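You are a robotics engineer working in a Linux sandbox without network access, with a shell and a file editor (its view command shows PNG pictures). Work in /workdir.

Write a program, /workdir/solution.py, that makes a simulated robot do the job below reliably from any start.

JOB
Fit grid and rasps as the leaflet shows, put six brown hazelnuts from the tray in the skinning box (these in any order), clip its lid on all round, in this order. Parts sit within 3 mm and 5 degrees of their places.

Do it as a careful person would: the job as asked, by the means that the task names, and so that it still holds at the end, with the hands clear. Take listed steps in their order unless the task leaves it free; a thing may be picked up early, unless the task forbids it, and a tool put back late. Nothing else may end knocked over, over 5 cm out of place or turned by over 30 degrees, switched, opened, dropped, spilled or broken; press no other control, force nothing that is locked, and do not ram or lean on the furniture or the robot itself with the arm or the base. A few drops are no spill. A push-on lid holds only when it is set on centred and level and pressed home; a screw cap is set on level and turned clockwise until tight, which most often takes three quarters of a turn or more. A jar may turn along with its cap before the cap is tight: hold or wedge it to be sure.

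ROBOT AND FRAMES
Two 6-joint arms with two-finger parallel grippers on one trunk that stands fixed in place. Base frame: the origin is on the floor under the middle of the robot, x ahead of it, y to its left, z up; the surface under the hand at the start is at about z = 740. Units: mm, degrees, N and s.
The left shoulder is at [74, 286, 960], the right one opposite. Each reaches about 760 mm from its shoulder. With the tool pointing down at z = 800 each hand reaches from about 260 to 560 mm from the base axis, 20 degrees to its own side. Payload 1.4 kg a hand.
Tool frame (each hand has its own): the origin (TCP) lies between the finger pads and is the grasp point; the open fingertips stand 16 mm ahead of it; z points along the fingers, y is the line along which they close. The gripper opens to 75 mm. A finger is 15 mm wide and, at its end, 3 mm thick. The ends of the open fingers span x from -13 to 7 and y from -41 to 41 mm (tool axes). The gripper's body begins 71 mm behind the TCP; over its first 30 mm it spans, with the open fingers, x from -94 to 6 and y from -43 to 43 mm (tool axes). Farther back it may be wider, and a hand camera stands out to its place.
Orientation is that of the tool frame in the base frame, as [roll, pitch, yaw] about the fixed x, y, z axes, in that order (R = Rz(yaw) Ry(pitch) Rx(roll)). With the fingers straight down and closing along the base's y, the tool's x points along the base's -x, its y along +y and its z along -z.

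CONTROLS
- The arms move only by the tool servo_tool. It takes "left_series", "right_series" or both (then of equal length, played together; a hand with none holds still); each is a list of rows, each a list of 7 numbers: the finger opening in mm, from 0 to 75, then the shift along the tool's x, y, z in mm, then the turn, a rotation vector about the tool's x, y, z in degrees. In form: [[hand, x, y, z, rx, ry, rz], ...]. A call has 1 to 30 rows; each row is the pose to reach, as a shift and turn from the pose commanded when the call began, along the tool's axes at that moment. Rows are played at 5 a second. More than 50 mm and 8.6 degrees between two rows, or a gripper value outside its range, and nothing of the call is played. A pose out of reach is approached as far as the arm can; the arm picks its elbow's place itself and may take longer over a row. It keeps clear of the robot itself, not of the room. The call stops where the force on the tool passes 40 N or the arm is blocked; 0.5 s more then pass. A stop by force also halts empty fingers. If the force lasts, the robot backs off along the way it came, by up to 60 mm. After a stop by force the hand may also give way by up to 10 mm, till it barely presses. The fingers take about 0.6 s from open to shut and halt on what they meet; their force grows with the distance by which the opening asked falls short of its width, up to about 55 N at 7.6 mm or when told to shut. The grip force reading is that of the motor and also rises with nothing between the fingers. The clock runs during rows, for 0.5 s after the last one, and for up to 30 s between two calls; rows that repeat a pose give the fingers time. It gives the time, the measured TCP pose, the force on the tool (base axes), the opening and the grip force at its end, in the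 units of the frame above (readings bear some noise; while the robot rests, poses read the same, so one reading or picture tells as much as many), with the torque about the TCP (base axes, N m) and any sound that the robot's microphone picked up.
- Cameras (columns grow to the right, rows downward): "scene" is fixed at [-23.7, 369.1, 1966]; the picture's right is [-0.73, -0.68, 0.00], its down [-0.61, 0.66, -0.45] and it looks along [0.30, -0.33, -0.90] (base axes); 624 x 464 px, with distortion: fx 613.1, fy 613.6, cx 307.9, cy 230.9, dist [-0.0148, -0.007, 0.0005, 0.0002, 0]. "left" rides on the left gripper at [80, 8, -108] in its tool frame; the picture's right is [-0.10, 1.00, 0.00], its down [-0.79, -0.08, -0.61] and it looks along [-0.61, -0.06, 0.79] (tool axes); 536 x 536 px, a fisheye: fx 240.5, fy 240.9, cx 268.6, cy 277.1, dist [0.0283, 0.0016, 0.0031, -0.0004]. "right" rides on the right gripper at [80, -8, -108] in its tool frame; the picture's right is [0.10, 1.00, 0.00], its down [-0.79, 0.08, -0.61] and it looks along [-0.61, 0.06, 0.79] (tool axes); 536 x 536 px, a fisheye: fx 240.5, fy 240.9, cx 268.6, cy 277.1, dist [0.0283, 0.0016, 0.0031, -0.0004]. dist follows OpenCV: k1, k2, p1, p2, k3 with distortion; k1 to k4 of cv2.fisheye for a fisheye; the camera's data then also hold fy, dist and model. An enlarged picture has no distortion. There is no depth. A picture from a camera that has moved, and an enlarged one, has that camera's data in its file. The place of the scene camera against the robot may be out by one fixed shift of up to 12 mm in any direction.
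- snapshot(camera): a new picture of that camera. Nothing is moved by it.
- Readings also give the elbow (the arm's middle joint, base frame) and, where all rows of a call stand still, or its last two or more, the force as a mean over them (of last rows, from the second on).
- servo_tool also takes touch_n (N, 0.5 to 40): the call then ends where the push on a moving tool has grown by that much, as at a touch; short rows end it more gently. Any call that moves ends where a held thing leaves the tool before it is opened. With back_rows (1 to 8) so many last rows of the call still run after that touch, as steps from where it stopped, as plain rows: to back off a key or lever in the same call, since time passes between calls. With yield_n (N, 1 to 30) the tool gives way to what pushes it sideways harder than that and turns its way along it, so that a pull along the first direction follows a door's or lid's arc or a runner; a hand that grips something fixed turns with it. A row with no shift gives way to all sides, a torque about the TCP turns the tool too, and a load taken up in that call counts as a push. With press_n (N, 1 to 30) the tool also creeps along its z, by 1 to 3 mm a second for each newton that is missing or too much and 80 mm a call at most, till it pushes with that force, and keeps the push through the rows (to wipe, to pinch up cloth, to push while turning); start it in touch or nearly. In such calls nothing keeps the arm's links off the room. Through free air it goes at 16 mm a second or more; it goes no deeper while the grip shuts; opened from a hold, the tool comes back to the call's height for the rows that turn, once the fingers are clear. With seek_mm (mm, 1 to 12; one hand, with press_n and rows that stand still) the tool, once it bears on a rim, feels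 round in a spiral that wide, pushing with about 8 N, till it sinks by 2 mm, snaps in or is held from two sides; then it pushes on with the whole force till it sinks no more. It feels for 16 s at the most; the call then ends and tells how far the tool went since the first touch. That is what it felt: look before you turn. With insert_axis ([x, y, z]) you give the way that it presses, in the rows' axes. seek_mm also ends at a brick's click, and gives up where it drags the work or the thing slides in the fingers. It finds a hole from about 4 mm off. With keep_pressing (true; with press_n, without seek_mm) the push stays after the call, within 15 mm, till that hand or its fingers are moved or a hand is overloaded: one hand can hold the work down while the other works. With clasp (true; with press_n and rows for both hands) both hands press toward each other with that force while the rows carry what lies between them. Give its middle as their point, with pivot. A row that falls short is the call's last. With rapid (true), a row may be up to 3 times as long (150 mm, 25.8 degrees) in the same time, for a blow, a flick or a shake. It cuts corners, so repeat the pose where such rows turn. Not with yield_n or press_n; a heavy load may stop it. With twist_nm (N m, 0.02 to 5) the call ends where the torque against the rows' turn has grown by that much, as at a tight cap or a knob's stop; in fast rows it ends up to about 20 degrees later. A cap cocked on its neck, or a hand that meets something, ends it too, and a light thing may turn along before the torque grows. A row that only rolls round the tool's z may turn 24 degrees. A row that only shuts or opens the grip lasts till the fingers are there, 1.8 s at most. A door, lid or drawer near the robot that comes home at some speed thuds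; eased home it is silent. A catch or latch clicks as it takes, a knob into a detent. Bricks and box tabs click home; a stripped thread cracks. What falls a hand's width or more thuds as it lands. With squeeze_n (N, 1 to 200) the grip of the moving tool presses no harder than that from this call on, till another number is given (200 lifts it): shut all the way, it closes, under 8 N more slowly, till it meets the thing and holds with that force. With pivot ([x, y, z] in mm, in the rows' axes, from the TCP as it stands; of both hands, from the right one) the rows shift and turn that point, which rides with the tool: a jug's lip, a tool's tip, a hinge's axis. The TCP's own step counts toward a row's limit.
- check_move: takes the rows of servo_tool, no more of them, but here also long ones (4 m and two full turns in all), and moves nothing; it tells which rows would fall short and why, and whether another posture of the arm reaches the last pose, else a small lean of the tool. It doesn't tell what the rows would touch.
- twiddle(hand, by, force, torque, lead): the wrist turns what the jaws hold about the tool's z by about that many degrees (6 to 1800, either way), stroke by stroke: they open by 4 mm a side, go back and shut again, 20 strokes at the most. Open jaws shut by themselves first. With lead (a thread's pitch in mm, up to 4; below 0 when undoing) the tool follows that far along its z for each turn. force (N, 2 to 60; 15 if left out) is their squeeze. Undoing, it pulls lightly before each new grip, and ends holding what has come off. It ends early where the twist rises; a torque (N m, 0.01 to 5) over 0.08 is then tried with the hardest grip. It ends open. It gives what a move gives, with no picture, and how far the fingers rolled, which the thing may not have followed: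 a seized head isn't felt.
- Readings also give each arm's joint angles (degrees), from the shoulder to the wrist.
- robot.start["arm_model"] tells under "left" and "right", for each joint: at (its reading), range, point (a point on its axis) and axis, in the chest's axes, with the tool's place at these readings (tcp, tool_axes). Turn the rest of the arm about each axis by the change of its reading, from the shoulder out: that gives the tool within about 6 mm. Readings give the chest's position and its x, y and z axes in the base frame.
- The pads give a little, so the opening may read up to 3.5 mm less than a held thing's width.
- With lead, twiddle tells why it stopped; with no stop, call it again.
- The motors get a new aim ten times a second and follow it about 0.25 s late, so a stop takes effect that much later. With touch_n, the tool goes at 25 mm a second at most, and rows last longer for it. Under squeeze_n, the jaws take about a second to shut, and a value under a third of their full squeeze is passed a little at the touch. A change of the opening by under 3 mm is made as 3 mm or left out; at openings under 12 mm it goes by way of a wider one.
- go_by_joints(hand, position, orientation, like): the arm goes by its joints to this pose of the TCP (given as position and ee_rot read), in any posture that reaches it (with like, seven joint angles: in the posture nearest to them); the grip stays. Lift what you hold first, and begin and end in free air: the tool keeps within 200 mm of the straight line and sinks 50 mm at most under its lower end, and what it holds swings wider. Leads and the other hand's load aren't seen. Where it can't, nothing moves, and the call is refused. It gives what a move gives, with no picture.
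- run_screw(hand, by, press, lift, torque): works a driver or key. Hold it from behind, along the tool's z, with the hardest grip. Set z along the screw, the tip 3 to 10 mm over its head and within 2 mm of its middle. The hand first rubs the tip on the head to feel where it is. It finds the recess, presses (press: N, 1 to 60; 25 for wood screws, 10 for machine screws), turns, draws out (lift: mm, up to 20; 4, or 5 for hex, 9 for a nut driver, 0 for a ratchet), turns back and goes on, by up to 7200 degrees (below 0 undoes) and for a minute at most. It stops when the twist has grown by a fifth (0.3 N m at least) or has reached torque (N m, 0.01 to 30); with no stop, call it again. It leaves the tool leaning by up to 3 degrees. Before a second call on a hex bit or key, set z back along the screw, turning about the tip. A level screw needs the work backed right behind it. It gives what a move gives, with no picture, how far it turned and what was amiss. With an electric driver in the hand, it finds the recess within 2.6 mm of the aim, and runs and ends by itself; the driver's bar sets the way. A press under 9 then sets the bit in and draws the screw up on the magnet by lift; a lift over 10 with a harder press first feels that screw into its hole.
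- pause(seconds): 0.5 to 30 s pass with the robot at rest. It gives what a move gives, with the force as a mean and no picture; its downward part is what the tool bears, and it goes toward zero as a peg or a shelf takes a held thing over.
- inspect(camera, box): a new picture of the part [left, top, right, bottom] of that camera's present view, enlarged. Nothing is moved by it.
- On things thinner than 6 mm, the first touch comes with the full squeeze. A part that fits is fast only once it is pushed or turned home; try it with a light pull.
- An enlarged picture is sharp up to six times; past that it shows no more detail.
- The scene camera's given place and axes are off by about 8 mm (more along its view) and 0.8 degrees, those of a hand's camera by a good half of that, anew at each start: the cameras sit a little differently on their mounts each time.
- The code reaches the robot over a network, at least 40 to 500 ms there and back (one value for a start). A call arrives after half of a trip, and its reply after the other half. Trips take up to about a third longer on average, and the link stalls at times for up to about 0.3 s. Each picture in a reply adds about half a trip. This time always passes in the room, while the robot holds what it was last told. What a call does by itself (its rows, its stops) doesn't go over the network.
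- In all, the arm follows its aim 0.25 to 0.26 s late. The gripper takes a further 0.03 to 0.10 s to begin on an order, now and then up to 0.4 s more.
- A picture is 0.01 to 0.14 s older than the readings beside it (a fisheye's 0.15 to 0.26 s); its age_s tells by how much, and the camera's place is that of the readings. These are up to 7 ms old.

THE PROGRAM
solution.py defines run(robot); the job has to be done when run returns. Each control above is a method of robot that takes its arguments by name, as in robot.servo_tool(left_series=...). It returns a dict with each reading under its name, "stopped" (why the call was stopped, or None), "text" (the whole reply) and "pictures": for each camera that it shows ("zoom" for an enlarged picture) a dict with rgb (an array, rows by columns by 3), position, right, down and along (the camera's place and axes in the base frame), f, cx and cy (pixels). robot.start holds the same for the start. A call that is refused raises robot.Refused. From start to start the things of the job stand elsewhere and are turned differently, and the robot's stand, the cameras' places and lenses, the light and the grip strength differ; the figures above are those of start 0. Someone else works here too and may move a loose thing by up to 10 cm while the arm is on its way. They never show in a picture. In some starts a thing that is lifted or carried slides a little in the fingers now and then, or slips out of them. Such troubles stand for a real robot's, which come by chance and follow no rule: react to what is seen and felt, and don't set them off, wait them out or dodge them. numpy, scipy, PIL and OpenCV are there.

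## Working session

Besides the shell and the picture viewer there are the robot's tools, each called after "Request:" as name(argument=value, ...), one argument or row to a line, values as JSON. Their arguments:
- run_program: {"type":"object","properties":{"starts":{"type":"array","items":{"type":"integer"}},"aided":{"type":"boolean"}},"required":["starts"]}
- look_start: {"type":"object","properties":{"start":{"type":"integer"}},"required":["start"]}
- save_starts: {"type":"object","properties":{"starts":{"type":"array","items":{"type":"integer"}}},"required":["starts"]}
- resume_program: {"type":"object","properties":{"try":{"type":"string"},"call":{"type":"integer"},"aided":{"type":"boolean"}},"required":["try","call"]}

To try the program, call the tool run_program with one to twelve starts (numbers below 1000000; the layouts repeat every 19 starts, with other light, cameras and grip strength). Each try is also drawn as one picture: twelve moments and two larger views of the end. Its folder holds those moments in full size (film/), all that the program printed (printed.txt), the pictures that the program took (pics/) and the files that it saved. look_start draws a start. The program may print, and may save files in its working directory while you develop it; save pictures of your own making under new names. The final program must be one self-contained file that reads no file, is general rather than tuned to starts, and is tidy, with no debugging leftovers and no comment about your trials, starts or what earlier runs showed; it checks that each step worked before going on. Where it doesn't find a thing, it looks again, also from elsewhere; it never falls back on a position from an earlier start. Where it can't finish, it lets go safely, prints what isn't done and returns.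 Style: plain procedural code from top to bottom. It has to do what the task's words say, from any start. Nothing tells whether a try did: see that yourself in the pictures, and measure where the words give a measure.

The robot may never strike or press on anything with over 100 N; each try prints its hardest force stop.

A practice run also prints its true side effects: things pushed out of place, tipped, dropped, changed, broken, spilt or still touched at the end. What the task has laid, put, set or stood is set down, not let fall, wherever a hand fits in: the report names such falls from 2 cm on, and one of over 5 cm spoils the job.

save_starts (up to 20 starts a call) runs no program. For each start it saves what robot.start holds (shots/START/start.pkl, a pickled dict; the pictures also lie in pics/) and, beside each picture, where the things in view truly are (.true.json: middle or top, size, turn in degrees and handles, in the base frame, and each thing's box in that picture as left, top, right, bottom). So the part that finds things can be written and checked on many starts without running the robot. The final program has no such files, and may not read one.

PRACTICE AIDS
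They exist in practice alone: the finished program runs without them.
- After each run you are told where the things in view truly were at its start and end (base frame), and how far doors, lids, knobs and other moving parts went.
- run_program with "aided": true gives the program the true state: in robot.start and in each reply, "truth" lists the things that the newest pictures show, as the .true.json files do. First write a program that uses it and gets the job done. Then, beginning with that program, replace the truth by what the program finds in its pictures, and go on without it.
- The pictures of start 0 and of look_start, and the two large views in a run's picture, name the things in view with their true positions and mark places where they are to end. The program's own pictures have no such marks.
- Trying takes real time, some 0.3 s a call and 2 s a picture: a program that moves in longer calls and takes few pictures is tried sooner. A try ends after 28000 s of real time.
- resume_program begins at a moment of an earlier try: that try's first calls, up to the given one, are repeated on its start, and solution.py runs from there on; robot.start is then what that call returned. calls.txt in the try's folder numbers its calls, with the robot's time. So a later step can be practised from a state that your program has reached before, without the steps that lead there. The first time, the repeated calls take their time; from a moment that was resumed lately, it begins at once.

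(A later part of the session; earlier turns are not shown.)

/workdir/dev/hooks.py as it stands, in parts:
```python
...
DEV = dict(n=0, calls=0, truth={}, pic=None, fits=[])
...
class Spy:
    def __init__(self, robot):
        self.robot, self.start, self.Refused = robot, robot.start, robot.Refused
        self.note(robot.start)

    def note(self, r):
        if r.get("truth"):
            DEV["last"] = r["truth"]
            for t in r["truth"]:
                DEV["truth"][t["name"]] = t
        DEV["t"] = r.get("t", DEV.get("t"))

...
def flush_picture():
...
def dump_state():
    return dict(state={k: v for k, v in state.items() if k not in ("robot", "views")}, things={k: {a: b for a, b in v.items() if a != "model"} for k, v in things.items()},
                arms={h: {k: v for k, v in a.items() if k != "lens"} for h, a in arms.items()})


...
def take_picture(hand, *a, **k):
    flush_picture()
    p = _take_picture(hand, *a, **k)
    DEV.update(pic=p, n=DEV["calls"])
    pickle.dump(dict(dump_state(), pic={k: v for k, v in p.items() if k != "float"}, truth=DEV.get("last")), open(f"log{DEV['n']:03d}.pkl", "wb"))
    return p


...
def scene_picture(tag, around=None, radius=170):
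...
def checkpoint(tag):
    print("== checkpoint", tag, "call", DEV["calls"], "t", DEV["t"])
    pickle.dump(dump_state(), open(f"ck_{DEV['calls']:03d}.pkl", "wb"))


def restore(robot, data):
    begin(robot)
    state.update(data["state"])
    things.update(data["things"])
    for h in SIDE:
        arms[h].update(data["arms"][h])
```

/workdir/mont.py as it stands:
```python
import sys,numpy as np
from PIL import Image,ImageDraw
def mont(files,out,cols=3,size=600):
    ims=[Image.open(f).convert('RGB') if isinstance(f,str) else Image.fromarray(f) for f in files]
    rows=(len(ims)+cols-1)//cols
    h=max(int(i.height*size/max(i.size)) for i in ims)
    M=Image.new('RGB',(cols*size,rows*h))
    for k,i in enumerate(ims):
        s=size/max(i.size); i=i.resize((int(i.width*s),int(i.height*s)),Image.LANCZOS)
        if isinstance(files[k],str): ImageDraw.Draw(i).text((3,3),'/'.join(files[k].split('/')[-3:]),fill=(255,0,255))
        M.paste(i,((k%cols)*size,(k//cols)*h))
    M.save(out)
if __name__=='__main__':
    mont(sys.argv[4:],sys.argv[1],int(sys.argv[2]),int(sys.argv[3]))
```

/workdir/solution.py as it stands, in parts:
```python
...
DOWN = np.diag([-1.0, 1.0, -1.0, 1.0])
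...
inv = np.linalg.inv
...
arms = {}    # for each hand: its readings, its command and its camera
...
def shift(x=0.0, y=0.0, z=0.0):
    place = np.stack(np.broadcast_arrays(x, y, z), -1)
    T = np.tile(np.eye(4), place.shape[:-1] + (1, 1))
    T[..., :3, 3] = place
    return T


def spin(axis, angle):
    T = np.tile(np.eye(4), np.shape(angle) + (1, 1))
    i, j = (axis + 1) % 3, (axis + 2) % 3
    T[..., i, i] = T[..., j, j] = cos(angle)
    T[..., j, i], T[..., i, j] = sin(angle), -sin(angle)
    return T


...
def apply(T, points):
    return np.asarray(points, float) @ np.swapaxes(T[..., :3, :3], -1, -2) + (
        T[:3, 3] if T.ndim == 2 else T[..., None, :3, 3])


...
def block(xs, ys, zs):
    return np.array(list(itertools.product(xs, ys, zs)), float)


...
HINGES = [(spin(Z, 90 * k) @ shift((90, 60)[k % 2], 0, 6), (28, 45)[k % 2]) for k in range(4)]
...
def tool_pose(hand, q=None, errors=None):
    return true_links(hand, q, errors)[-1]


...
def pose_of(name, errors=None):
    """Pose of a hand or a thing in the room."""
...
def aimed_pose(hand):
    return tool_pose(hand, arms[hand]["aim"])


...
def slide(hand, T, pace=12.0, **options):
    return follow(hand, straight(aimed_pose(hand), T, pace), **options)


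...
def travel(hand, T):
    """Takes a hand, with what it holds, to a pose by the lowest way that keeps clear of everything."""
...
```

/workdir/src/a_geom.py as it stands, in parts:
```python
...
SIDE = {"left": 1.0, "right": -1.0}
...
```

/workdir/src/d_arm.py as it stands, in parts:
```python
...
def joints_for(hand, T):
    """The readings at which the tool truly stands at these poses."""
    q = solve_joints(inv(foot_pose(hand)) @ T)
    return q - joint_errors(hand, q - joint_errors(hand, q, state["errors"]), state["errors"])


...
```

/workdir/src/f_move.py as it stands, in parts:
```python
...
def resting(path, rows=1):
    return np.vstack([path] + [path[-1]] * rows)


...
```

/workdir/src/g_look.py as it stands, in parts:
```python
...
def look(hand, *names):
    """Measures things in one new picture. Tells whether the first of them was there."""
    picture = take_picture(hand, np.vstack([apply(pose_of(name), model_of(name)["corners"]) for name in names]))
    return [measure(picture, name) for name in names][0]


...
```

```bash
cd /workdir; for s in 0 13; do grep -v truth runs/006_start$s/printed.txt | head -52 | cut -c1-130; done; python3 mont.py v/a.png 4 450 runs/006_start0/o0{40,42,46,52}.jpg runs/006_start13/o0{42,46,50,56}.jpg
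```

```text
True
True
   7 r grid: ok 1.00/224 s4 [-22.3   1.3   5.5   2.9   2.8   1.3]
   10 r box: ok 0.85/241 s6 [ 6.9  2.1 -1.7 -0.  -0.1 -0.2]
   12 r box: ok 0.85/229 s3 [-2.1 -1.3  0.1 -0.3  0.5  0.3]
   14 r grid: ok 0.99/226 s2 [-0.8 -0.7  0.4 -0.1 -0.   0.1]
   19 l grid: ok 1.00/224 s1 [ 3.9 -2.4  0.9  0.1  0.2  1.5]
   22 l box: ok 0.84/192 s4 [-3.1  3.2  0.8  0.4 -0.   0.4]
   24 l box: ok 0.81/228 s3 [ 2.2  0.8  0.9 -0.1 -0.6 -0.1]
   26 l grid: ok 1.00/228 s0 [ 0.3 -0.5  0.2 -0.  -0.  -0.1]
[(np.float64(1.9821960024575562), 0, np.int64(6)), (np.float64(2.718464752986118), 180, np.int64(166))] 10.000000000000012
   29 l grid: ok 1.00/228 s4 [ 0.1  0.7  0.4  0.2  0.1 -0.5]
   31 l grid: ok 1.00/214 s2 [-1.  -0.4 -0.2 -0.   0.2  0.3]
at grasp [-0.5 -0.7 -0.9  0.  -0.1  0. ]
gap 11.5 55.4
   35 l grid: ok 1.00/189 s0 [-0.2 -0.2  0.5  0.  -0.   0.1]
   38 l grid: ok 0.98/187 s1 [ 0. -0. -0.  0.  0. -0.]
   38 l box: ok 0.90/79 s1 [ 0.1  0.3  0.2 -0.  -0.1  0. ]
   40 l grid: ok 0.99/188 s0 [-0. -0. -0.  0.  0. -0.]
   40 l box: ok 0.90/85 s0 [-0.1 -0.2 -0.2 -0.1  0.   0. ]
z76 [ 0.5  0.3  2.8  0.2  0.  -0.2] lag [ 0.1 -0.5  2.6] F [-0.2 -0.2 -0.4]
   42 l grid: ok 0.99/188 s0 [-0. -0. -0. -0.  0. -0.]
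   42 l box: ok 0.89/84 s1 [ 0.1  0.1  0.  -0.  -0.   0.1]
z76 [ 0.3  0.2  2.7  0.2  0.1 -0.3] lag [ 0.2 -0.4  2.7] F [ 0.4 -0.5  0.7]
   44 l grid: ok 0.98/186 s0 [-0. -0.  0. -0.  0. -0.]
   44 l box: ok 0.82/104 s0 [-0.2 -0.1 -0.1 -0.   0.   0. ]
z66 [ 0.1 -0.   2.4  0.3  0.1 -0.3] lag [-0.3  0.   2.3] F [ 0.2 -0.6  0.4]
   46 l grid: ok 0.99/187 s1 [ 0. -0. -0.  0.  0. -0.]
   46 l box: ok 0.75/151 s3 [ 0.1 -0.2 -0.4 -0.   0.1 -0.1]
z56 [-0.3 -0.4  1.1  0.2  0.  -0.1] lag [-0.7 -0.   0.8] F [-2.4  1.3 -0.4]
   48 l grid: ok 0.98/187 s2 [ 0. -0. -0.  0.  0. -0.]
   48 l box: ok 0.71/145 s1 [ 0.4 -0.3  0.1 -0.  -0.  -0. ]
z45 [-0.3  0.   1.2  0.2  0.1 -0.1] lag [-0.4 -0.1  1.5] F [ 0.6 -1.7  0.4]
   50 l grid: ok 0.91/172 s2 [ 0. -0. -0.  0.  0. -0.]
   50 l box: ok 0.69/137 s1 [ 0.3 -0.1  0.1  0.1  0.  -0.1]
z25 [ 0.1  0.6  1.9  0.3  0.  -0.1] lag [ 0.3 -0.3  2. ] F [-0.6  0.2 -0.1]
   52 l grid: ok 0.89/168 s6 [ 0. -0. -0. -0.  0. -0.]
   52 l box: ok 0.78/151 s3 [ 0.2 -0.4  0.3  0.  -0.   0. ]
z10 [ 0.1  0.9  2.2  0.3  0.  -0.1] lag [ 0.4 -0.2  2.5] F [1.6 0.2 1.4]
   54 l grid: ok 0.90/169 s5 [ 0. -0. -0. -0.  0. -0.]
   54 l box: ok 0.77/143 s2 [ 0.1 -0.1  0.   0.1  0.  -0. ]
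z4 [-0.3  0.3  2.2  0.2  0.1 -0.1] lag [0.2 0.2 2.2] F [-0.3 -0.4  0.2]
   56 l grid: ok 0.90/171 s4 [ 0. -0. -0. -0.  0. -0.]
   56 l box: ok 0.77/142 s2 [ 0.4 -0.3  0.1  0.   0.  -0.1]
z2 [-0.1  0.5  2.5  0.1  0.1 -0.1] lag [ 0.2 -0.4  2.6] F [ 0.  -1.   0.7]
== checkpoint grid in call 56 t 80.8
   59 l box: ok 0.73/172 s20 [-0.2  1.   0.2  0.3 -0.   0. ]
   59 l grid: ok 0.96/220 s1 [-0.3 -0.1  0.3  0.1  0.1 -0.3]
   61 l lid: ok 0.94/78 s1 [-1.3 -0.5  0.6  0.1  0.1 -0. ]
[(np.float64(inf), 0, np.int64(0)), (np.float64(2.4541862900061875), 180, np.int64(23))] 5
   63 l lid: ok 0.98/87 s1 [-0.1  0.  -0.   0.1  0.  -0.1]
   65 l lid: ok 0.92/81 s0 [-0.4  0.3  0.1  0.1  0.  -0. ]
True
True
   8 r grid: ok 0.99/227 s2 [15.   6.2  5.5 -0.5 -2.  -2.2]
   11 r box: ok 0.89/249 s5 [ 1.3  2.2 -0.8 -0.1  0.6 -0.4]
   13 r box: ok 0.87/222 s4 [-0.4 -0.1  1.3  0.3  0.1 -0.2]
   15 r grid: ok 0.99/223 s1 [0.1 0.5 0.2 0.  0.1 0.1]
   21 l grid: ok 1.00/223 s1 [-4.7 -3.2  2.3 -1.3 -0.1 -1. ]
   24 l box: ok 0.90/230 s3 [-2.6  1.6 -0.3 -0.2  0.1  0.2]
   26 l box: ok 0.88/251 s2 [ 0.1  0.2  0.1  0.  -0.4 -0.1]
   28 l grid: ok 1.00/229 s5 [-1.7  1.7 -0.1 -0.   0.1 -0.3]
[(np.float64(2.8274197817659554), 0, np.int64(76)), (np.float64(1.9926145975579939), 180, np.int64(96))] 10.000000000000012
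   31 l grid: ok 1.00/228 s2 [-0.2  0.4  0.3 -0.  -0.1 -0.2]
   33 l grid: ok 0.97/210 s1 [ 0.7 -0.2  0.3 -0.  -0.1  0. ]
at grasp [-1.   0.  -1.6 -0.3 -0.3  0. ]
gap 11.4 52.0
   37 l grid: ok 0.98/182 s0 [ 0.2  0.6  0.1 -0.1 -0.1  0.1]
   40 l grid: ok 0.99/184 s1 [ 0.1  0.1  0.   0.  -0.  -0.1]
   40 l box: ok 0.94/88 s1 [-0.8 -0.4 -0.3 -0.1  0.1  0.1]
   42 l grid: ok 0.99/184 s1 [ 0.1  0.   0.   0.  -0.  -0. ]
   42 l box: ok 0.88/98 s2 [ 0.8 -0.2 -0.2 -0.  -0.   0. ]
z76 [ 0.8 -1.5  1.6 -0.3 -0.1 -0.3] lag [ 1.1 -0.1  1.4] F [1.3 0.3 0.3]
   44 l grid: ok 0.99/184 s1 [ 0.  0.  0.  0.  0. -0.]
   44 l box: ok 0.88/98 s1 [-0.2  0.2 -0.1  0.   0.1  0. ]
z76 [ 0.5 -1.   0.5  0.   0.  -0.1] lag [1.2 0.6 0.4] F [-2.7  2.  -0.7]
   46 l grid: ok 1.00/185 s1 [ 0.  0. -0. -0.  0. -0.]
   46 l box: ok 0.90/144 s2 [ 0.6 -0.9 -0.1 -0.1 -0.  -0.1]
z66 [ 0.5 -0.8  2.2 -0.1  0.1 -0.1] lag [0.1 0.1 2.2] F [-2.2  1.6 -0.7]
   48 l grid: ok 1.00/187 s2 [ 0. -0. -0. -0.  0. -0.]
   48 l box: ok 0.86/144 s0 [-0.  -0.3 -0.1 -0.   0.  -0.1]
z56 [-0.3 -2.3  7.1 -0.5  0.1 -0. ] lag [ 1.9 -0.2  7. ] F [ 2.4 -1.7  3.4]
   50 l grid: ok 0.99/184 s7 [-0. -0. -0. -0. -0. -0.]
   50 l box: ok 0.81/129 s17 [ 0.6  2.7  0.1  0.3 -0.1  0.1]
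z45 [-0.3 -6.1 15.6 -1.9  0.2  0. ] lag [ 6.8 -0.4 15.7] F [ 2.6 -2.6  5.6]
   52 l grid: ok 0.99/187 s17 [ 0. -0. -0. -0. -0. -0.]
   52 l box: ok 0.87/178 s40 [ 0.2  4.5  0.2  0.5 -0.1 -0.3]
z25 [ 0.7 -0.8  7.  -0.8 -0.2  0. ] lag [3.8 0.7 7.2] F [-3.6  2.8  1.2]
   54 l grid: ok 0.98/184 s14 [ 0. -0. -0. -0. -0. -0.]
   54 l box: ok 0.84/166 s12 [-0.6  2.3  0.1  0.2 -0.  -0. ]
z10 [ 0.6  0.2  2.7 -0.2 -0.4  0.2] lag [0.8 1.  2.8] F [-2.3  0.7 -0.7]
   56 l grid: ok 0.97/181 s17 [ 0.  0. -0. -0. -0. -0.]
   56 l box: ok 0.87/167 s9 [-0.5  1.7  0.6  0.2 -0.1  0. ]
z4 [ 0.8  0.4  2.  -0.  -0.6  0.1] lag [0.3 0.9 2.6] F [-4.6  3.1  0.5]
   58 l grid: ok 0.97/182 s20 [ 0.  0. -0.  0. -0. -0.]
   58 l box: ok 0.88/168 s3 [-0.2  0.6 -0.2  0.  -0.  -0. ]
z2 [ 0.4 -0.2  3.2 -0.2 -0.5  0.1] lag [-0.2  0.1  3. ] F [ 1.6 -1.1  0.7]
== checkpoint grid in call 58 t 102.3
   61 l box: ok 0.85/205 s13 [ 0.6  4.7  0.2  0.7 -0.1 -0.3]
   61 l grid: ok 0.97/223 s0 [-0.2  0.2  0.1  0.1  0.  -0.2]
   63 l lid: ok 1.00/98 s5 [ 3.2  0.7 -1.4  0.4 -0.2  0.3]
[(np.float64(2.5170553637612905), 0, np.int64(7)), (np.float64(8.252586578300882), 180, np.int64(21))] 5
   65 l lid: ok 0.99/93 s2 [ 0.9  1.5 -0.9  0.2 -0.1 -0. ]
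   67 l lid: ok 0.93/84 s0 [ 0.3  0.5 -0.2  0.1 -0.1 -0. ]
```

View /workdir/v/a.png

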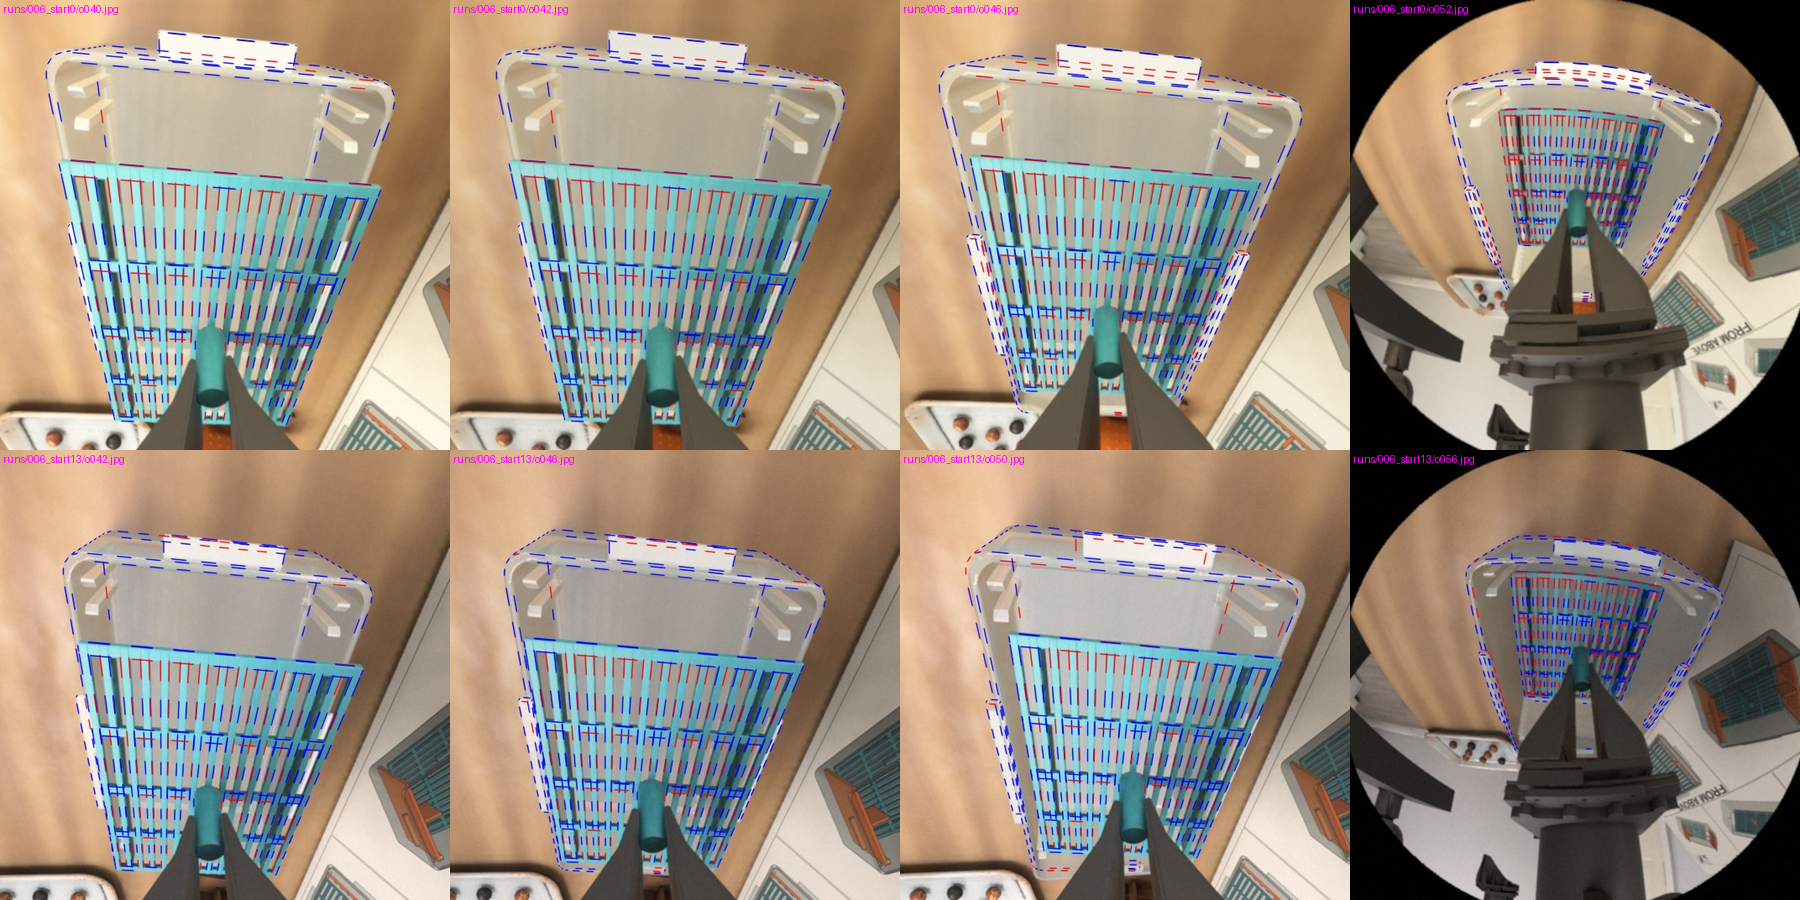

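```bash
cd /workdir; tail -3 runs/006_start0/calls.txt | cut -c1-200; cat > build.py <<'EOF'
import sys,glob,base64,zlib
# usage: build.py [dev script|-] [checkpoint]
out=''.join(open(f).read() for f in sorted(glob.glob('/workdir/src/*.py')))
if len(sys.argv)>1:
    out+=open('/workdir/dev/hooks.py').read()
    if len(sys.argv)>2:
        out+='\nimport base64,zlib\nCK=pickle.loads(zlib.decompress(base64.b64decode(%r)))\n'%base64.b64encode(zlib.compress(open(sys.argv[2],'rb').read()))
    if sys.argv[1]!='-': out+=''.join(open('/workdir/dev/'+f+'.py').read() for f in sys.argv[1].split('+'))
open('/workdir/solution.py','w').write(out);compile(out,'solution.py','exec')
EOF
cat > dev/x2.py <<'EOF'


def run(robot):
    restore(robot, CK)
    h = "left"
    arms[h]["opening"] = 0
    lid = pose_of("lid")
    hinge = max((lid @ H for H, _ in HINGES), key=lambda H: H[1, 3])
    # tip centre on the arc; the tool points inward and down
    R = spin(Z, 180) @ spin(Y, -30) @ DOWN @ shift(-4, 0, -15)
    at = lambda a, r=20, off=2.5: hinge @ spin(Y, a) @ shift(r, 0, off) @ spin(Y, -a) @ R
    travel(h, at(0, off=15))
    for a, off in [(0, 2.5), (15, 2.5), (30, 2.5), (45, 2.5), (60, 2.5), (75, 2.5), (90, 2.5), (90, -3), (90, -8), (90, -15)]:
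        slide(h, at(a, off=off), 3)
        scene_picture(f"a{a}", hinge[:3, 3], 90)
        P = inv(hinge) @ tool_pose(h) @ inv(R)
        print(a, off, "tip", P[:3, 3], "lag", (tool_pose(h) - aimed_pose(h))[:3, 3], "F", arms[h]["force"])
        take_picture(h, apply(hinge, block((-40, 40), (-50, 50), (-30, 20))))
        print([(t["name"][9:], t["centre"], t.get("now", t.get("tilt"))) for t in DEV["last"] if t["name"][9:] in ("box", "box lid", "box right clip")])
    flush_picture()
EOF
python3 build.py x2 runs/006_start0/ck_088.pkl
```

```text
86 115.6 s servo_tool
87 115.8 s inspect
88 116.9 s servo_tool
```

Request:
resume_program(
  try="006_start0",
  call=88,
  aided=true,
)

```text
start 0: the program crashed; ended at 117 s after 0 calls; force stops 0; side effects: none; picture: runs/007_start0/film.png
truly, at the start (base frame, mm): skinning box middle [437.0, 41.0, 775.0], turned -90.0 degrees; grid middle [281.0, 40.0, 764.0], turned -85.0 degrees; rasp plate middle [491.0, -122.0, 776.0], turned -110.0 degrees; rasp plate middle [471.0, -179.0, 776.0], turned -110.0 degrees; brown hazelnut middle [352.0, -242.0, 749.0], turned 151.0 degrees; skinning box inside top [437.0, 41.0, 755.0], turned -90.0 degrees; brown hazelnut middle [295.0, -240.0, 749.0], turned 16.0 degrees; brown hazelnut middle [356.0, -205.0, 749.0], turned -100.0 degrees; brown hazelnut middle [325.0, -222.0, 749.0], turned 127.0 degrees; brown hazelnut middle [326.0, -182.0, 749.0], turned -63.0 degrees; brown hazelnut middle [295.0, -158.0, 749.0], turned 124.0 degrees; skinning box lid middle [464.0, 268.0, 757.0], turned -174.0 degrees; burnt hazelnut middle [290.0, -200.0, 749.0], turned 179.0 degrees; tray middle [322.0, -203.0, 748.0], turned -90.0 degrees; burnt hazelnut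 middle [354.0, -163.0, 749.0], turned -116.0 degrees; skinning box right clip middle [361.0, 257.0, 746.0], turned to 0.0 degrees (shut 0.0, open 90.0)
truly, at the end (base frame, mm): skinning box middle [438.0, 41.0, 775.0], turned -90.0 degrees; grid middle [438.0, 41.0, 768.0], turned -90.0 degrees; rasp plate middle [491.0, -122.0, 776.0], turned -110.0 degrees; rasp plate middle [471.0, -179.0, 776.0], turned -110.0 degrees; brown hazelnut middle [352.0, -242.0, 749.0], turned 151.0 degrees; skinning box inside top [438.0, 41.0, 755.0], turned -90.0 degrees; brown hazelnut middle [295.0, -240.0, 749.0], turned 16.0 degrees; brown hazelnut middle [356.0, -205.0, 749.0], turned -100.0 degrees; brown hazelnut middle [325.0, -222.0, 749.0], turned 127.0 degrees; brown hazelnut middle [326.0, -182.0, 749.0], turned -63.0 degrees; brown hazelnut middle [295.0, -158.0, 749.0], turned 124.0 degrees; skinning box lid middle [438.0, 41.0, 823.0], turned 91.0 degrees; skinning box back clip middle [364.0, 41.0, 812.0], turned to 0.1 degrees (shut 0.0, open 90.0); skinning box front clip middle [511.0, 42.0, 812.0], turned to 0.1 degrees (shut 0.0, open 90.0); skinning box right clip middle [437.0, 145.0, 812.0], turned to 0.1 degrees (shut 0.0, open 90.0); skinning box left clip middle [439.0, -62.0, 812.0], turned to 0.1 degrees (shut 0.0, open 90.0)
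truly, parts that move: skinning box right clip turns from 0 (shut) to 90 (open) degrees: 0 at the start, 0 to 0.1 on the way, 0.1 at the end; skinning box front clip turns from 0 (shut) to 90 (open) degrees: 0 at the start, 0 to 0.1 on the way, 0.1 at the end; skinning box back clip turns from 0 (shut) to 90 (open) degrees: 0 at the start, 0 to 0.1 on the way, 0.1 at the end; skinning box left clip turns from 0 (shut) to 90 (open) degrees: 0 at the start, 0 to 0.1 on the way, 0.1 at the end
Traceback (most recent call last):
  File "solution.py", line 896, in run
    restore(robot, CK)
    ~~~~~~~^^^^^^^^^^^
  File "solution.py", line 885, in restore
    begin(robot)
    ~~~~~^^^^^^^
  File "solution.py", line 835, in begin
    _begin(Spy(robot))
    ~~~~~~^^^^^^^^^^^^
  File "solution.py", line 618, in begin
    lens = robot.start["pictures"][hand]
           ~~~~~~~~~~~~~~~~~~~~~~~^^^^^^
KeyError: 'left'
```

```bash
cd /workdir; python3 - <<'EOF'
p='/workdir/dev/hooks.py';s=open(p).read()
s=s.replace("""        self.note(robot.start)
""","""        if len(robot.start["pictures"]) < 3:
            self.start = dict(robot.start, pictures={c: self.snapshot(camera=c)["pictures"][c] for c in ("scene", "left", "right")})
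        self.note(robot.start)
""")
s=s.replace("""def restore(robot, data):
""","""def restore(robot, data):
    DEV["calls"] = data.get("calls", 88)
""").replace("    return dict(state={k","    return dict(calls=DEV[\"calls\"], state={k")
open(p,'w').write(s)
EOF
python3 build.py x2 runs/006_start0/ck_088.pkl
```

```text
(no output)
```

Request:
resume_program(
  try="006_start0",
  call=88,
  aided=true,
)

```text
start 0: the program ran to its end; ended at 136 s after 34 calls; force stops 0; side effects: skin clip right is still touched; picture: runs/008_start0/film.png
truly, at the start (base frame, mm): skinning box middle [437.0, 41.0, 775.0], turned -90.0 degrees; grid middle [281.0, 40.0, 764.0], turned -85.0 degrees; rasp plate middle [491.0, -122.0, 776.0], turned -110.0 degrees; rasp plate middle [471.0, -179.0, 776.0], turned -110.0 degrees; brown hazelnut middle [352.0, -242.0, 749.0], turned 151.0 degrees; skinning box inside top [437.0, 41.0, 755.0], turned -90.0 degrees; brown hazelnut middle [295.0, -240.0, 749.0], turned 16.0 degrees; brown hazelnut middle [356.0, -205.0, 749.0], turned -100.0 degrees; brown hazelnut middle [325.0, -222.0, 749.0], turned 127.0 degrees; brown hazelnut middle [326.0, -182.0, 749.0], turned -63.0 degrees; brown hazelnut middle [295.0, -158.0, 749.0], turned 124.0 degrees; skinning box lid middle [464.0, 268.0, 757.0], turned -174.0 degrees; burnt hazelnut middle [290.0, -200.0, 749.0], turned 179.0 degrees; tray middle [322.0, -203.0, 748.0], turned -90.0 degrees; burnt hazelnut middle [354.0, -163.0, 749.0], turned -116.0 degrees; skinning box right clip middle [361.0, 257.0, 746.0], turned to 0.0 degrees (shut 0.0, open 90.0)
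truly, at the end (base frame, mm): skinning box middle [438.0, 39.0, 775.0], turned -90.0 degrees; grid middle [439.0, 38.0, 768.0], turned -90.0 degrees; rasp plate middle [491.0, -122.0, 776.0], turned -110.0 degrees; rasp plate middle [471.0, -179.0, 776.0], turned -110.0 degrees; brown hazelnut middle [352.0, -242.0, 749.0], turned 151.0 degrees; skinning box inside top [438.0, 39.0, 755.0], turned -90.0 degrees; brown hazelnut middle [295.0, -240.0, 749.0], turned 16.0 degrees; brown hazelnut middle [356.0, -205.0, 749.0], turned -100.0 degrees; brown hazelnut middle [325.0, -222.0, 749.0], turned 127.0 degrees; brown hazelnut middle [326.0, -182.0, 749.0], turned -63.0 degrees; brown hazelnut middle [295.0, -158.0, 749.0], turned 124.0 degrees; skinning box lid middle [439.0, 34.0, 825.0], turned 90.0 degrees; skinning box right clip middle [439.0, 131.0, 801.0], turned to 55.6 degrees (shut 0.0, open 90.0); skinning box front clip middle [512.0, 33.0, 813.0], turned to 0.1 degrees (shut 0.0, open 90.0); skinning box back clip middle [365.0, 34.0, 813.0], turned to 0.1 degrees (shut 0.0, open 90.0); skinning box left clip middle [438.0, -70.0, 817.0], turned to 0.1 degrees (shut 0.0, open 90.0)
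truly, parts that move: skinning box right clip turns from 0 (shut) to 90 (open) degrees: 0 at the start, 0 to 56.2 on the way, 55.6 at the end; skinning box back clip turns from 0 (shut) to 90 (open) degrees: 0.1 at the start, 0.1 to 0.1 on the way, 0.1 at the end; skinning box front clip turns from 0 (shut) to 90 (open) degrees: 0.1 at the start, 0.1 to 0.1 on the way, 0.1 at the end; skinning box left clip turns from 0 (shut) to 90 (open) degrees: 0.1 at the start, 0.1 to 0.1 on the way, 0.1 at the end
0 2.5 tip [20.2 -0.6  5.2] lag [0.6 0.2 2.7] F [-0.7  0.   1.3]
[('box', [438.0, 41.0, 775.0], 0), ('box lid', [438.0, 41.0, 823.0], 0), ('box right clip', [437.0, 145.0, 811.0], 4.2)]
15 2.5 tip [20.  -0.9  0.7] lag [0.8 0.1 3.5] F [0.  0.1 1.5]
[('box', [438.0, 41.0, 775.0], 0), ('box lid', [438.0, 42.0, 823.0], 0), ('box right clip', [437.0, 144.0, 809.0], 16.0)]
30 2.5 tip [19.  -1.3 -4.8] lag [1.2 0.4 3.1] F [2.2 0.1 1.9]
[('box', [438.0, 41.0, 775.0], 0), ('box lid', [438.0, 41.0, 823.0], 0), ('box right clip', [437.0, 143.0, 806.0], 33.3)]
45 2.5 tip [16.9 -2.2 -7.5] lag [2.1 1.  4.9] F [2.2 0.6 1.3]
[('box', [438.0, 41.0, 775.0], 0), ('box lid', [438.0, 41.0, 824.0], 1), ('box right clip', [438.0, 140.0, 803.0], 48.3)]
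60 2.5 tip [ 14.2  -2.6 -10.1] lag [2.4 2.1 6. ] F [-2.   0.7  0.3]
[('box', [438.0, 41.0, 775.0], 0), ('box lid', [437.0, 38.0, 824.0], 2), ('box right clip', [439.0, 136.0, 802.0], 50.4)]
75 2.5 tip [ 12.7  -2.5 -10.9] lag [2.3 5.1 7.8] F [-1.9  1.7  4.1]
[('box', [438.0, 41.0, 775.0], 0), ('box lid', [437.0, 37.0, 824.0], 2), ('box right clip', [439.0, 135.0, 801.0], 55.3)]
90 2.5 tip [ 11.4  -2.4 -11. ] lag [2.2 8.7 9.1] F [-3.2  2.7  5.1]
[('box', [438.0, 41.0, 775.0], 0), ('box lid', [437.0, 36.0, 825.0], 2), ('box right clip', [439.0, 134.0, 801.0], 55.4)]
90 -3 tip [ 10.8  -2.2 -11.1] lag [ 1.9 13.4  9. ] F [-2.3  4.1  6.2]
[('box', [438.0, 41.0, 775.0], 0), ('box lid', [437.0, 36.0, 825.0], 2), ('box right clip', [439.0, 134.0, 801.0], 55.9)]
90 -8 tip [ 10.5  -2.2 -11.1] lag [ 1.9 17.9  9.1] F [-2.8  5.4  6.1]
[('box', [438.0, 41.0, 775.0], 0), ('box lid', [438.0, 36.0, 825.0], 2), ('box right clip', [439.0, 134.0, 801.0], 56.1)]
90 -15 tip [  8.   -2.4 -10.6] lag [ 2.2 22.1  9.6] F [-0.3  5.9  7.3]
[('box', [438.0, 39.0, 775.0], 0), ('box lid', [439.0, 34.0, 825.0], 2), ('box right clip', [439.0, 131.0, 801.0], 55.6)]
```

```bash
cd /workdir; head -3 runs/008_start0/calls.txt; tail -1 runs/008_start0/calls.txt; cd runs/008_start0; python3 ../../mont.py ../../v/a.png 4 400 $(ls s*.jpg | sed -n '1p;4p;5p;10p') $(ls o*.jpg | sed -n '1p;4p;5p;10p')
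```

```text
1 0.1 s inspect
2 0.4 s inspect
3 3.4 s servo_tool
122 136.3 s inspect
```

View /workdir/v/a.png

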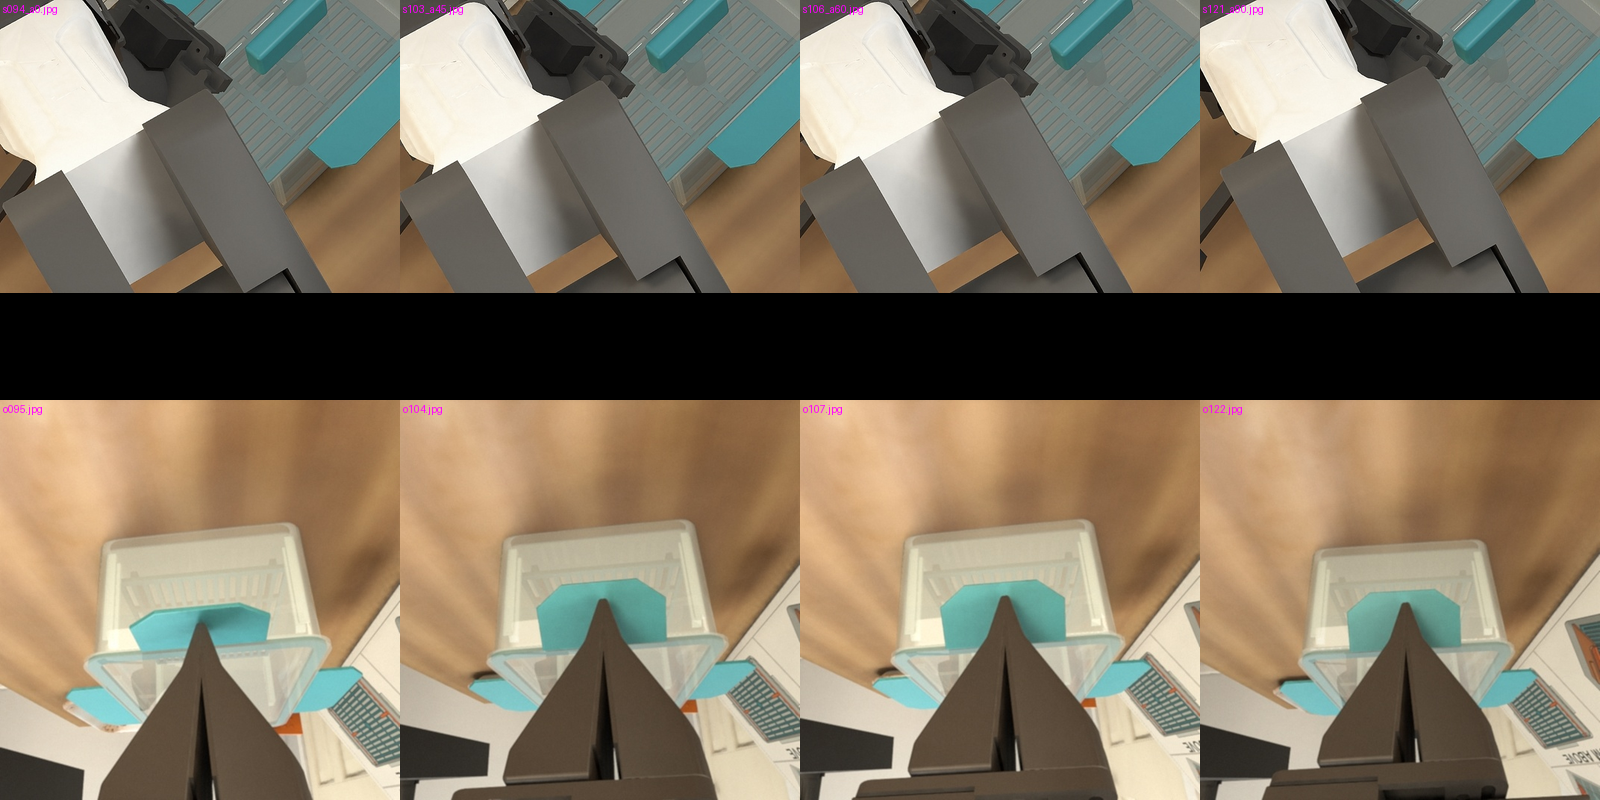

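```bash
cd /workdir; python3 - <<'EOF'
p='/workdir/dev/hooks.py';s=open(p).read()
s+='''

_play = play
MOVES = []


def play(paths, **k):
    before = {h: (arms[h]["aim"].copy(), arms[h]["q"].copy()) for h in paths}
    r = _play(paths, **k)
    for h in paths:
        MOVES.append(dict(h=h, call=DEV["calls"], before=before[h], path=np.array(paths[h]), q=arms[h]["q"], F=arms[h]["force"], M=DEV["reply"][h + "_wrist_torque"], ok=r))
    pickle.dump(MOVES, open("moves.pkl", "wb"))
    return r


def brief(*names):
    print("   T", *[f'{t["name"].replace("skinning ", "").replace("box ", "")} {[int(c) for c in t["centre"]] if "now" not in t else ""} {t.get("yaw", "")} {t.get("now", t.get("tilt"))};' for t in DEV.get("last") or [] if any(n in t["name"] for n in names) and "inside" not in t["name"]])
'''
open(p,'w').write(s)
EOF
cat > dev/x2.py <<'EOF'


STIFF = np.array([80, 80, 80, 40, 10, 10.])


def give(hand, q, point, F):
    p = apply(tool_pose(hand, q + 0.01 * np.eye(7, 6, -1)), [point])[:, 0]
    return np.degrees(np.degrees((p[1:] - p[0]) * 100) @ F / 1000 / STIFF)


def run(robot):
    restore(robot, CK)
    lid = pose_of("lid")
    hinge = {h: max((lid @ H for H, _ in HINGES), key=lambda H: H[1, 3] * SIDE[h]) for h in SIDE}
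    R = spin(Y, 35) @ DOWN @ shift(-5.5, 0, -16)
    at = lambda h, a, r=21, off=1.: hinge[h] @ spin(Y, a) @ shift(r, 0, off) @ spin(Y, -a) @ R
    for h in SIDE:
        arms[h]["opening"] = 0
        print(joints_for(h, at(h, 0, off=30)))
        travel(h, at(h, 0, off=30))
        look(h, "lid")
    for a, f in [(-10, 0), (20, 1), (45, 2), (55, 5), (62, 8), (70, 11), (75, 14), (80, 17), (85, 20), (88, 24), (88, 5)]:
        goal = {}
        for h in SIDE:
            q = joints_for(h, at(h, a))
            goal[h] = q + give(h, q, (5.5, 0, 16), -f * (hinge[h] @ spin(Y, min(a, 70)))[:3, 2])
        play({h: resting(np.linspace(arms[h]["aim"], goal[h], 5)[1:]) for h in SIDE})
        for h in SIDE:
            P = inv(hinge[h]) @ tool_pose(h) @ inv(R)
            print(a, f, h, "tip", P[:3, 3], "F", arms[h]["force"])
        take_picture(h, apply(hinge[h], block((-90, 40), (-50, 50), (-30, 20))))
        brief("box")
    play({h: resting(joints_for(h, at(h, np.linspace(80, 20, 6), off=np.linspace(5, 70, 6)))) for h in SIDE})
    take_picture(h)
    brief("box")
    checkpoint("ends")
    flush_picture()
EOF
python3 build.py x2 runs/006_start0/ck_088.pkl
```

```text
(no output)
```

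Request:
resume_program(
  try="006_start0",
  call=88,
  aided=true,
)

```text
start 0: the program ran to its end; ended at 152 s after 32 calls; force stops 0; side effects: none; picture: runs/009_start0/film.png
truly, at the start (base frame, mm): skinning box middle [437.0, 41.0, 775.0], turned -90.0 degrees; grid middle [281.0, 40.0, 764.0], turned -85.0 degrees; rasp plate middle [491.0, -122.0, 776.0], turned -110.0 degrees; rasp plate middle [471.0, -179.0, 776.0], turned -110.0 degrees; brown hazelnut middle [352.0, -242.0, 749.0], turned 151.0 degrees; skinning box inside top [437.0, 41.0, 755.0], turned -90.0 degrees; brown hazelnut middle [295.0, -240.0, 749.0], turned 16.0 degrees; brown hazelnut middle [356.0, -205.0, 749.0], turned -100.0 degrees; brown hazelnut middle [325.0, -222.0, 749.0], turned 127.0 degrees; brown hazelnut middle [326.0, -182.0, 749.0], turned -63.0 degrees; brown hazelnut middle [295.0, -158.0, 749.0], turned 124.0 degrees; skinning box lid middle [464.0, 268.0, 757.0], turned -174.0 degrees; burnt hazelnut middle [290.0, -200.0, 749.0], turned 179.0 degrees; tray middle [322.0, -203.0, 748.0], turned -90.0 degrees; burnt hazelnut middle [354.0, -163.0, 749.0], turned -116.0 degrees; skinning box right clip middle [361.0, 257.0, 746.0], turned to 0.0 degrees (shut 0.0, open 90.0)
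truly, at the end (base frame, mm): skinning box middle [438.0, 40.0, 775.0], turned -88.0 degrees; grid middle [438.0, 41.0, 768.0], turned -89.0 degrees; rasp plate middle [493.0, -120.0, 776.0], turned -110.0 degrees; rasp plate middle [473.0, -181.0, 777.0], turned -110.0 degrees; brown hazelnut middle [352.0, -242.0, 749.0], turned 151.0 degrees; skinning box inside top [438.0, 40.0, 755.0], turned -88.0 degrees; brown hazelnut middle [295.0, -240.0, 749.0], turned 16.0 degrees; brown hazelnut middle [356.0, -205.0, 749.0], turned -100.0 degrees; brown hazelnut middle [325.0, -222.0, 749.0], turned 127.0 degrees; brown hazelnut middle [326.0, -182.0, 749.0], turned -63.0 degrees; brown hazelnut middle [295.0, -158.0, 749.0], turned 124.0 degrees; skinning box lid middle [440.0, 41.0, 825.0], turned 93.0 degrees; skinning box left clip middle [444.0, -52.0, 807.0], turned to 90.0 degrees (shut 0.0, open 90.0); skinning box right clip middle [435.0, 132.0, 801.0], turned to 90.0 degrees (shut 0.0, open 90.0); plate rack middle [482.0, -151.0, 759.0], turned -110.0 degrees; burnt hazelnut middle [354.0, -163.0, 749.0], turned -116.0 degrees
truly, parts that move: skinning box right clip turns from 0 (shut) to 90 (open) degrees: 0 at the start, 0 to 90 on the way, 90 at the end; skinning box back clip turns from 0 (shut) to 90 (open) degrees: 0.1 at the start, 0.1 to 0.2 on the way, 0.2 at the end; skinning box front clip turns from 0 (shut) to 90 (open) degrees: 0.1 at the start, 0.1 to 0.2 on the way, 0.2 at the end; skinning box left clip turns from 0 (shut) to 90 (open) degrees: 0.1 at the start, 0.1 to 90 on the way, 90 at the end
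21.8  1.5  6.9] F [ 0.3 -0.6  1.7]
   T box [438, 41, 775] -90.0 0; lid [438, 41, 823] 91.0 0; right clip   6.7; left clip   4.4;
20 1 left tip [20.4  0.4 -6.6] F [ 0.4 -0.4  1.1]
20 1 right tip [20.6 -0.2 -6.6] F [-1.6 -1.2  0.6]
   T box [438, 41, 775] -90.0 0; lid [438, 41, 823] 90.0 0; left clip   31.7; right clip   31.4; front clip   0.1;
45 2 left tip [ 15.4   1.3 -13.8] F [-0.1  0.9  1.9]
45 2 right tip [18.3  2.3 -7.5] F [ 0.7 -2.4  7.1]
   T box [438, 41, 775] -90.0 0; lid [438, 41, 823] 91.0 0; left clip   35.8; right clip   51.9;
55 5 left tip [ 11.1   1.7 -16.6] F [-1.3  2.9  3.6]
55 5 right tip [16.6  2.4 -9.1] F [-3.  -4.6  8.9]
   T box [438, 41, 775] -90.0 0; lid [438, 41, 824] 91.0 0; right clip   64.6; left clip   44.6; front clip   0.1;
62 8 left tip [  2.4   8.3 -21.2] F [ 0.4  2.3 -0.3]
62 8 right tip [11.9  2.2 -8.1] F [-2.4 -6.4 11.2]
   T box [438, 40, 775] -90.0 0; lid [438, 40, 823] 91.0 0; right clip   90.0; left clip   52.3; back clip   0.1;
70 11 left tip [  0.7  10.6 -25.7] F [-0.2  6.5  0.7]
70 11 right tip [ 7.5  2.5 -6.7] F [-0.9 -9.4 10.4]
   T box [437, 41, 775] -89.0 0; lid [437, 41, 824] 92.0 1; right clip   90.0; left clip   69.1; back clip   0.1; front clip   0.1;
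75 14 left tip [ -0.7  11.1 -25.9] F [-0.1 10.   0.9]
75 14 right tip [ 4.9  1.9 -6.5] F [ -2.5 -13.   12.3]
   T box [437, 41, 775] -89.0 0; lid [437, 41, 825] 92.0 2; right clip   90.0; left clip   80.6; back clip   0.1; front clip   0.1;
80 17 left tip [ -1.7  11.2 -25.8] F [ 3.1 12.5 -1. ]
80 17 right tip [ 3.6  1.4 -6.5] F [ -2.9 -14.9  12.7]
   T box [437, 41, 775] -89.0 0; lid [437, 41, 825] 92.0 2; right clip   90.0; left clip   81.9; back clip   0.1;
85 20 left tip [ -4.4  12.3 -28.1] F [ 0.7 14.1  2.3]
85 20 right tip [ 2.3  2.2 -7.4] F [ -2.2 -17.5  14.3]
   T box [437, 40, 775] -88.0 0; lid [438, 42, 829] 93.0 5; right clip   90.0; left clip   90.0; back clip   0.1;
88 24 left tip [ -6.6  12.8 -29.9] F [ 0.5 17.7  2.3]
88 24 right tip [ 1.3  2.5 -8.9] F [ -2.2 -20.3  15.4]
   T box [437, 40, 775] -88.0 0; lid [438, 41, 829] 93.0 5; left clip   90.0; right clip   90.0; back clip   0.1;
88 5 left tip [ -2.1  10.1 -29.2] F [ 2.6  2.1 -1.1]
88 5 right tip [ 5.5  4.8 -8.6] F [-4.5 -5.9 11.1]
   T box [438, 40, 775] -88.0 0; lid [439, 40, 826] 93.0 2; left clip   90.0; right clip   90.0; back clip   0.2;
   T box [438, 40, 775] -88.0 0; lid [440, 41, 825] 93.0 2; left clip   90.0; right clip   90.0; back clip   0.2;
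== checkpoint ends call 120 t 151.3
```

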